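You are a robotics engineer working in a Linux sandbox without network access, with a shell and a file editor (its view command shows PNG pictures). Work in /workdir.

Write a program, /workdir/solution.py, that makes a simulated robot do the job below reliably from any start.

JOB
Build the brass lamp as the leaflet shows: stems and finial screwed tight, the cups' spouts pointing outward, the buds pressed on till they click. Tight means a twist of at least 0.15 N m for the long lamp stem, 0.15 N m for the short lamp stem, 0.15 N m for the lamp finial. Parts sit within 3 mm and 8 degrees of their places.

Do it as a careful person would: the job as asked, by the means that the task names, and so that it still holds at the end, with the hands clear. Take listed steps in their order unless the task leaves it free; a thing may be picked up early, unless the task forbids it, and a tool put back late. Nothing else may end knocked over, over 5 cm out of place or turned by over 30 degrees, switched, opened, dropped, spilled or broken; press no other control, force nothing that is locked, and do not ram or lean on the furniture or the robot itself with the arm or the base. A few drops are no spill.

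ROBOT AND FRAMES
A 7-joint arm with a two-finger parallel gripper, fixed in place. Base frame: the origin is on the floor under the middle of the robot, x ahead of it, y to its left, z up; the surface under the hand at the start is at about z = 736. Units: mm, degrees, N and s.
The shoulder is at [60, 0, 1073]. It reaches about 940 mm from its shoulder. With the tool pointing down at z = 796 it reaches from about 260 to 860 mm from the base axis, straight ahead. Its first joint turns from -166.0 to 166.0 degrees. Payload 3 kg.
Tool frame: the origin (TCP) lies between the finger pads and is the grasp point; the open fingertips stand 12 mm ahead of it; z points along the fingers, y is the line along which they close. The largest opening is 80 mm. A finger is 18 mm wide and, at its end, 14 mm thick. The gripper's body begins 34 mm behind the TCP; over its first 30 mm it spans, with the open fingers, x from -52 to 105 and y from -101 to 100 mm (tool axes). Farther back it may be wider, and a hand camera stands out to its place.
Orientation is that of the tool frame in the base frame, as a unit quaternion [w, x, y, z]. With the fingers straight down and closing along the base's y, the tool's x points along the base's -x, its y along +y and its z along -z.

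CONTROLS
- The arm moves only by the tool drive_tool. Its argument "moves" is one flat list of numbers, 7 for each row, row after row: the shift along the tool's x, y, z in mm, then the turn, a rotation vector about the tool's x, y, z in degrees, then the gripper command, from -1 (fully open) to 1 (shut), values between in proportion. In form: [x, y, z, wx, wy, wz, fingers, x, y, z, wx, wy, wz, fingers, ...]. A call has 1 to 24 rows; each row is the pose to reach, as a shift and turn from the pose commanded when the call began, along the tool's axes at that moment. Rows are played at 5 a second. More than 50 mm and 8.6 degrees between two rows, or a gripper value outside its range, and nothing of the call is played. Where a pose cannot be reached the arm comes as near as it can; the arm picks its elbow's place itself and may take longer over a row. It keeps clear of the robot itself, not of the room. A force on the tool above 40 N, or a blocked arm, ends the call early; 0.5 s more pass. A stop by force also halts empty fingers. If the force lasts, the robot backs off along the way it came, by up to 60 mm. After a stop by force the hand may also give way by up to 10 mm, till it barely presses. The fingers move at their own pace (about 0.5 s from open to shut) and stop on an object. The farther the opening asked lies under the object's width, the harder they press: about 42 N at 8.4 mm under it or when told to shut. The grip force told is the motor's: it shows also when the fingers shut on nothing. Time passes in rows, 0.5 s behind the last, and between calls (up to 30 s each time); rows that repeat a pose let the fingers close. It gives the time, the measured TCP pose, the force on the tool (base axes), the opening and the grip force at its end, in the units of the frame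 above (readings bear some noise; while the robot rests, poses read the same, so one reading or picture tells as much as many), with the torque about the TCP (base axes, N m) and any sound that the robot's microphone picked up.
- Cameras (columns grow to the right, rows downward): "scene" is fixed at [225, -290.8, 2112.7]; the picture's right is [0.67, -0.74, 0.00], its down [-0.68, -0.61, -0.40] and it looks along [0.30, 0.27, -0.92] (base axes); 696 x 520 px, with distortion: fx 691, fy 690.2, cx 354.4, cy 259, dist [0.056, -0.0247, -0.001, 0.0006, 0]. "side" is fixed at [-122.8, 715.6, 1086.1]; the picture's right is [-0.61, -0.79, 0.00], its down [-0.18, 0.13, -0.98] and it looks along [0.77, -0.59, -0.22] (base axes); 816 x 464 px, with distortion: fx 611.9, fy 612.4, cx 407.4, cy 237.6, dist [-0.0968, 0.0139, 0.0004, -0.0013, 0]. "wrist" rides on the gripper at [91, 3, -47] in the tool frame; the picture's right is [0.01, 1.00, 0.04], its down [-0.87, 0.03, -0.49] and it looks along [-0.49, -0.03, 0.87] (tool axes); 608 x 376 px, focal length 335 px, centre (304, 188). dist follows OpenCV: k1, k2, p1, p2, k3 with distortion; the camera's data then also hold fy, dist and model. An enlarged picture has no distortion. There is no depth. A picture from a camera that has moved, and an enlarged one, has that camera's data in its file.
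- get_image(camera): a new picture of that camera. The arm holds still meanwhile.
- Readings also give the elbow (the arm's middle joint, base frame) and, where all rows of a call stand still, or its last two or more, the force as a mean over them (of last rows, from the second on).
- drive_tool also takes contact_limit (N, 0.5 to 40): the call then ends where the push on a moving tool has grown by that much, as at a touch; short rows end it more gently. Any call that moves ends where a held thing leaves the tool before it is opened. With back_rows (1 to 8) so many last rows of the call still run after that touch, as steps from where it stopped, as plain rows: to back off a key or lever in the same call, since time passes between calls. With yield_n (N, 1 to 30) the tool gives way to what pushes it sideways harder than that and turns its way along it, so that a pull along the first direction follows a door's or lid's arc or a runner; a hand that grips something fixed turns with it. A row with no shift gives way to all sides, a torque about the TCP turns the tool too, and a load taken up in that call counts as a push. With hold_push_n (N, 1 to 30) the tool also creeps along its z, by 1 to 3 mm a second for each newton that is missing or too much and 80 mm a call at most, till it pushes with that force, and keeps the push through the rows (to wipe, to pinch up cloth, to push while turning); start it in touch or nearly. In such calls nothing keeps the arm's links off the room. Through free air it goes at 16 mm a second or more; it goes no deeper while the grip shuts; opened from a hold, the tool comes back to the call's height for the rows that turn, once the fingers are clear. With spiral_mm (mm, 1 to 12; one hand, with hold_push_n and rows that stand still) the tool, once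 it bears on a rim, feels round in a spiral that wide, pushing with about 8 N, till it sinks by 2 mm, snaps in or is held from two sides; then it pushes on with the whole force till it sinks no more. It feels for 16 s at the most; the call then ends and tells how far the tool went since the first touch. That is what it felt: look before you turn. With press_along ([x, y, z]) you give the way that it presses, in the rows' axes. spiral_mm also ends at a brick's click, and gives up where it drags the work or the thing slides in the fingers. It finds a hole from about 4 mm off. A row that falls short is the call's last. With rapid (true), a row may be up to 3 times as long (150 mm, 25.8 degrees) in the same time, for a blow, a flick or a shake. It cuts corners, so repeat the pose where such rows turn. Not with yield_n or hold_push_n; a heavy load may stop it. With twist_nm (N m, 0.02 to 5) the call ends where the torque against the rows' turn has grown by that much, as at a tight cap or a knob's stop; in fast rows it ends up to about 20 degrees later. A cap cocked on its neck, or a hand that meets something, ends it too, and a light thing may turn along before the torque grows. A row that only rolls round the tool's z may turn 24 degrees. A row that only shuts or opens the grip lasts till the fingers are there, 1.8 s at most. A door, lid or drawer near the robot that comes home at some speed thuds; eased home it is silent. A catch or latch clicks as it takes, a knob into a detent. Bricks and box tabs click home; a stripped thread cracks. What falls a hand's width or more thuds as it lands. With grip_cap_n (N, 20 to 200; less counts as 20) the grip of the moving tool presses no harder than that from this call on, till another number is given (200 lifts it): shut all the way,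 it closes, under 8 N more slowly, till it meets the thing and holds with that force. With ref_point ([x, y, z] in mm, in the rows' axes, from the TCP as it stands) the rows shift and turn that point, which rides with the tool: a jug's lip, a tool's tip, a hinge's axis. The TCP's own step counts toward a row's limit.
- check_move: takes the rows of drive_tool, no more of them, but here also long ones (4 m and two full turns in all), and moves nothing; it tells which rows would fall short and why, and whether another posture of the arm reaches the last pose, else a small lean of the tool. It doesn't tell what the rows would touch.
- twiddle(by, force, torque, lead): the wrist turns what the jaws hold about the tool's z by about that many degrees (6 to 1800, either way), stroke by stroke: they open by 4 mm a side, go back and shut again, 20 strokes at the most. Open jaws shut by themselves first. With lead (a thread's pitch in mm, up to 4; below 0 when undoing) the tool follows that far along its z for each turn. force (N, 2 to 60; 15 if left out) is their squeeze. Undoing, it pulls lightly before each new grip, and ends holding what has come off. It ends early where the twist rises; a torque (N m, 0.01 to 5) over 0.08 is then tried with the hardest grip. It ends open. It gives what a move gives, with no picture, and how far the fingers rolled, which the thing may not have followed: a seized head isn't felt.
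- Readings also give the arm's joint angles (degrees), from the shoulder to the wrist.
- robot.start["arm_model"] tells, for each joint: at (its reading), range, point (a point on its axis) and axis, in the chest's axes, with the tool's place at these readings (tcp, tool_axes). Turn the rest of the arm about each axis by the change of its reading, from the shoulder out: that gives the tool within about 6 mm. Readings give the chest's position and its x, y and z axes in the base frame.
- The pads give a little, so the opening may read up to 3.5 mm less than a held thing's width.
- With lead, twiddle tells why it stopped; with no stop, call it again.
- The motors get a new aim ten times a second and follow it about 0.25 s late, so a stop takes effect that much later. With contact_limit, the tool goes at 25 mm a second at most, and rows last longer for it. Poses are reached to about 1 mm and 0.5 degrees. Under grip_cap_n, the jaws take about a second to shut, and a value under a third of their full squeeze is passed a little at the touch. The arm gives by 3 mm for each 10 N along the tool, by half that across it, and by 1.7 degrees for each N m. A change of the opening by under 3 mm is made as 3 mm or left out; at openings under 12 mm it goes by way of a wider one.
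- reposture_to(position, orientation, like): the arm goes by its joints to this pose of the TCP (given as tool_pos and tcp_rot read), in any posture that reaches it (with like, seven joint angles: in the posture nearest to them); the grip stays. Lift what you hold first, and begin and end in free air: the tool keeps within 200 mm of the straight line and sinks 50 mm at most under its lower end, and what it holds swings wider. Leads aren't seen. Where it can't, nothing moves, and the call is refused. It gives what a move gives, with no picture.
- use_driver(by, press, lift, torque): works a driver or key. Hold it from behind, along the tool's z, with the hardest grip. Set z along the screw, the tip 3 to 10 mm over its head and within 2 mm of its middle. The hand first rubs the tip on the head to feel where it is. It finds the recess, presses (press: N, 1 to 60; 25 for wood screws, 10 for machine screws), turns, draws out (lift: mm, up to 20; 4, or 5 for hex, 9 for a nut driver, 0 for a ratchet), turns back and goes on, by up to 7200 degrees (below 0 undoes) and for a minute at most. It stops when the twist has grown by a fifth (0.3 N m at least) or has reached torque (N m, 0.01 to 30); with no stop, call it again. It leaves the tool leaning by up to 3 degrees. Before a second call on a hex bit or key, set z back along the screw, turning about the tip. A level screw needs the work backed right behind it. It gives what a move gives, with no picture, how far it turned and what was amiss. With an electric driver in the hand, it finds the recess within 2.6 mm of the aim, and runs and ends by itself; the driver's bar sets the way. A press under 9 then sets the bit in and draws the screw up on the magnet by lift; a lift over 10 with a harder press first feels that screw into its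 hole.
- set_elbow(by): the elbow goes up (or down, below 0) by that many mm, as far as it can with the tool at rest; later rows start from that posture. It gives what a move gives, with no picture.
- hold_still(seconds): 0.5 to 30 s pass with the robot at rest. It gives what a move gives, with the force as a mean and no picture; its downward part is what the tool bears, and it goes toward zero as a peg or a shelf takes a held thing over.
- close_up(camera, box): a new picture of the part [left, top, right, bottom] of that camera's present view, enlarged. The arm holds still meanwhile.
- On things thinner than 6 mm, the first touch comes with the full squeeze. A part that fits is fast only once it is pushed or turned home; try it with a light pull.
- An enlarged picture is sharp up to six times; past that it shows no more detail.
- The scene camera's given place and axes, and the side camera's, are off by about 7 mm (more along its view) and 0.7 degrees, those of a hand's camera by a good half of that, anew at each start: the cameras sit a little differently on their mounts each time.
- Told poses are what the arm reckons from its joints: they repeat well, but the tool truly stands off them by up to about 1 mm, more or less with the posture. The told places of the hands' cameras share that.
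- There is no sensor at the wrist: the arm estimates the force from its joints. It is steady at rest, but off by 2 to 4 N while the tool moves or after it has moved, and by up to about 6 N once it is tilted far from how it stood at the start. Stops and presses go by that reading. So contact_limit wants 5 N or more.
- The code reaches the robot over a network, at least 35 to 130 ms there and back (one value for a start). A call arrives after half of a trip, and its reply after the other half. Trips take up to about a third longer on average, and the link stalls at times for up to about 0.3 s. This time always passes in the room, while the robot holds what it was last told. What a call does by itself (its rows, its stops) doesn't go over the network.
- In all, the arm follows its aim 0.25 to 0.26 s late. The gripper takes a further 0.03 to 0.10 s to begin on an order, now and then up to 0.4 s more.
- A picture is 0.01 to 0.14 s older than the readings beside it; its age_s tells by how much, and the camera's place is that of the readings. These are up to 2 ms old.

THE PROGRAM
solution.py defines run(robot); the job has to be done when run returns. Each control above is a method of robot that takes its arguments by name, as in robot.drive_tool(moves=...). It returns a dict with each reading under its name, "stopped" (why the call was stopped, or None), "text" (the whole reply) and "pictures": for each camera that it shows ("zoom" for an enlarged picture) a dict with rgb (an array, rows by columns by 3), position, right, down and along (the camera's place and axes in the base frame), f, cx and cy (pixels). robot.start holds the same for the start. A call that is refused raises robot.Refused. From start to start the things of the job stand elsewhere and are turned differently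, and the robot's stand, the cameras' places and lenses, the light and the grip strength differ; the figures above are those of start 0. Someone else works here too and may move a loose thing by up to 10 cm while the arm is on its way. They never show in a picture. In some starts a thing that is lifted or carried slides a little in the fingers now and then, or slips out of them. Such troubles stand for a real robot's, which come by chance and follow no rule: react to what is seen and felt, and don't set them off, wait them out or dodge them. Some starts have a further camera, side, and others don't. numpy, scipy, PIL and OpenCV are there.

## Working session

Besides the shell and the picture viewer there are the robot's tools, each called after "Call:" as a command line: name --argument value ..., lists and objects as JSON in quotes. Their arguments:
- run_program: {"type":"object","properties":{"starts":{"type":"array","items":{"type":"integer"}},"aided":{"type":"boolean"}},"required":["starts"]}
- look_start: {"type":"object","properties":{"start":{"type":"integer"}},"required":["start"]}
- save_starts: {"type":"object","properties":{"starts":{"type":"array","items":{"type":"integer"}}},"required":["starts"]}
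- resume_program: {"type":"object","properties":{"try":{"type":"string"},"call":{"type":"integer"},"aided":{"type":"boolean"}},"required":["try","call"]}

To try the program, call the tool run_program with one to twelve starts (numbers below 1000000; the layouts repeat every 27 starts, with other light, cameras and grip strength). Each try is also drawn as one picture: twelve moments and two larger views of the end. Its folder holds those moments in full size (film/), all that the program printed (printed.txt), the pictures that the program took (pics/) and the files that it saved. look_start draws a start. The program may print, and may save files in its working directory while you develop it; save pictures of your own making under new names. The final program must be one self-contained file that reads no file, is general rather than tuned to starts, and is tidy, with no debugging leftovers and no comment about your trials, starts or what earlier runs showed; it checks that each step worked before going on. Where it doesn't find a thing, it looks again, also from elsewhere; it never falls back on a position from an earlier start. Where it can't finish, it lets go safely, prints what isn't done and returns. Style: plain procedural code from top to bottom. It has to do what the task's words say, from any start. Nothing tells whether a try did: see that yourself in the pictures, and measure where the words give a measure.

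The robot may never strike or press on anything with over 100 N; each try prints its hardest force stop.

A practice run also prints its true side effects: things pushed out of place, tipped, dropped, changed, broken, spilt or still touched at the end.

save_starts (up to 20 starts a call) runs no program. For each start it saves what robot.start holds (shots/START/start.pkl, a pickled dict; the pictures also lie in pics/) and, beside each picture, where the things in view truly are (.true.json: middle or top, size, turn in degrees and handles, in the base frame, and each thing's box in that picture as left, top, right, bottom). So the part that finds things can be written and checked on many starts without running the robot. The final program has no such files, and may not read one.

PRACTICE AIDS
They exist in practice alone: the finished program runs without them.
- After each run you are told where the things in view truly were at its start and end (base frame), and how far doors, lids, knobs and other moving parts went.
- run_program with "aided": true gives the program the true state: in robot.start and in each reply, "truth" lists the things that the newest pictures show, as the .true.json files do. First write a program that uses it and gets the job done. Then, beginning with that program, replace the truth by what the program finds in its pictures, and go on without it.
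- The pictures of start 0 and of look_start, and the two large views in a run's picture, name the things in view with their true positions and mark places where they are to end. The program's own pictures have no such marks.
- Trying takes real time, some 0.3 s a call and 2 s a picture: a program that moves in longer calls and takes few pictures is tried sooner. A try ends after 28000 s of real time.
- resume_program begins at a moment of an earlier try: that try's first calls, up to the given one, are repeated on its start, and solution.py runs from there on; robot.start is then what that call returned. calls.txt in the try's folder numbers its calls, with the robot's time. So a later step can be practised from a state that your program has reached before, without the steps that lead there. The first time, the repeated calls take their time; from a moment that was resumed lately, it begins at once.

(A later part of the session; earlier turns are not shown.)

View /workdir/dev/last044.png

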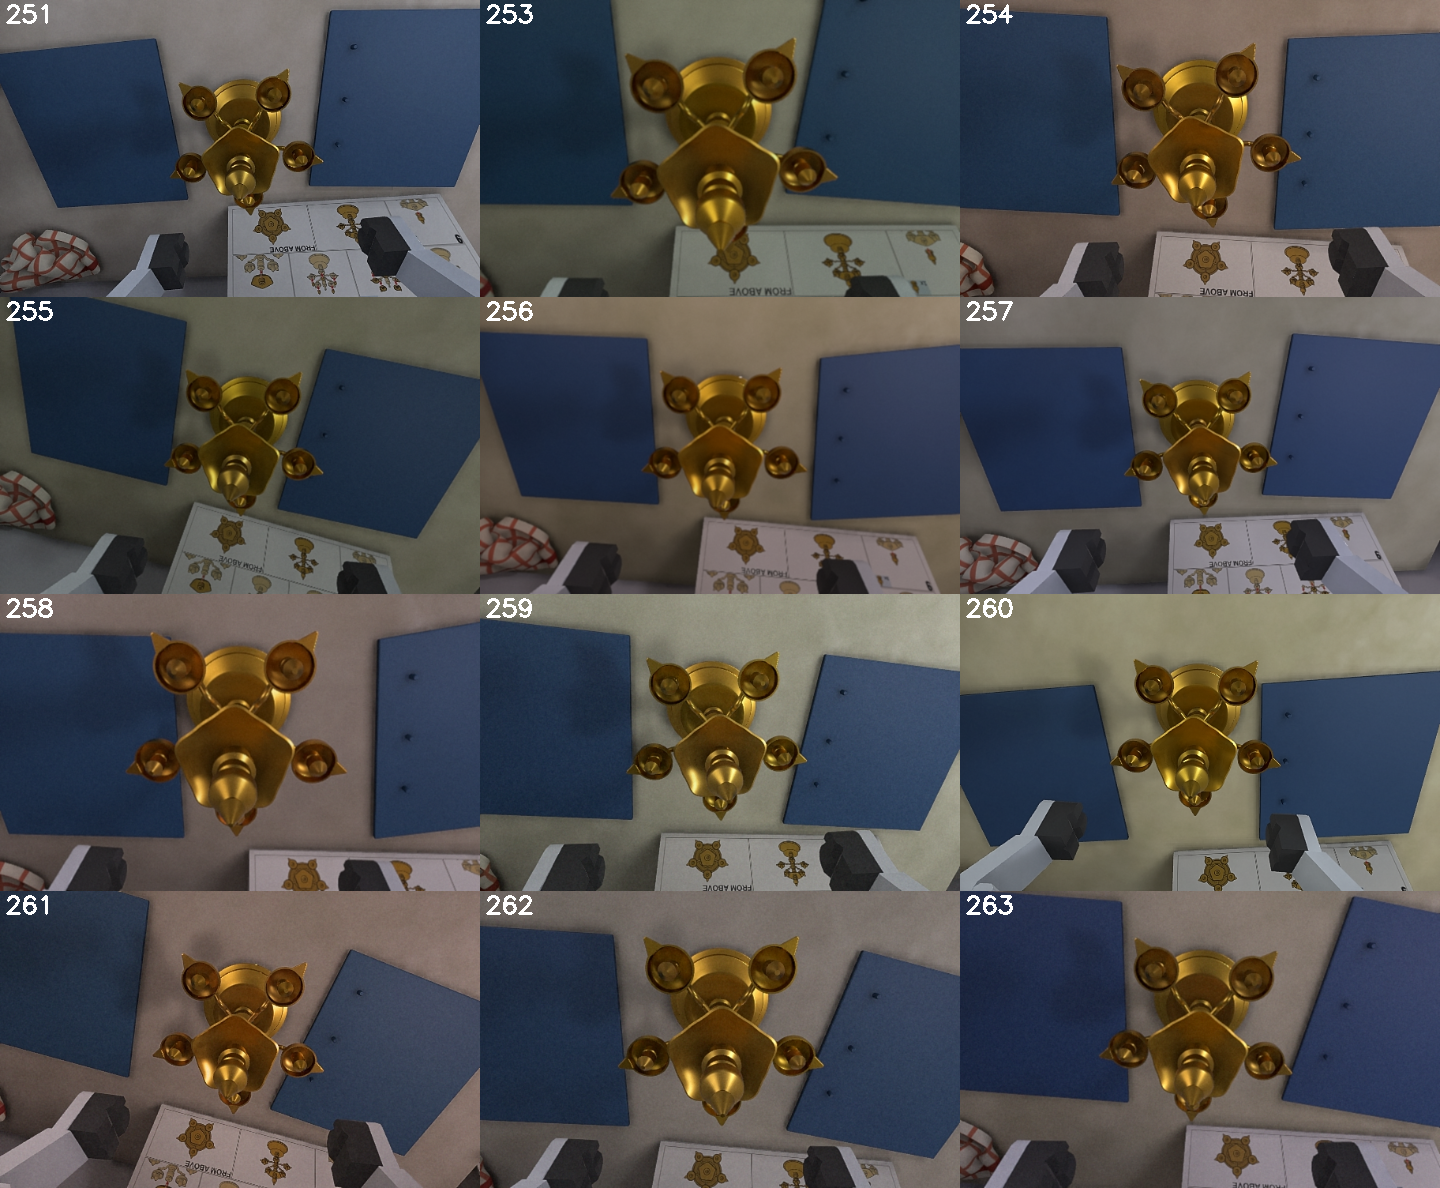

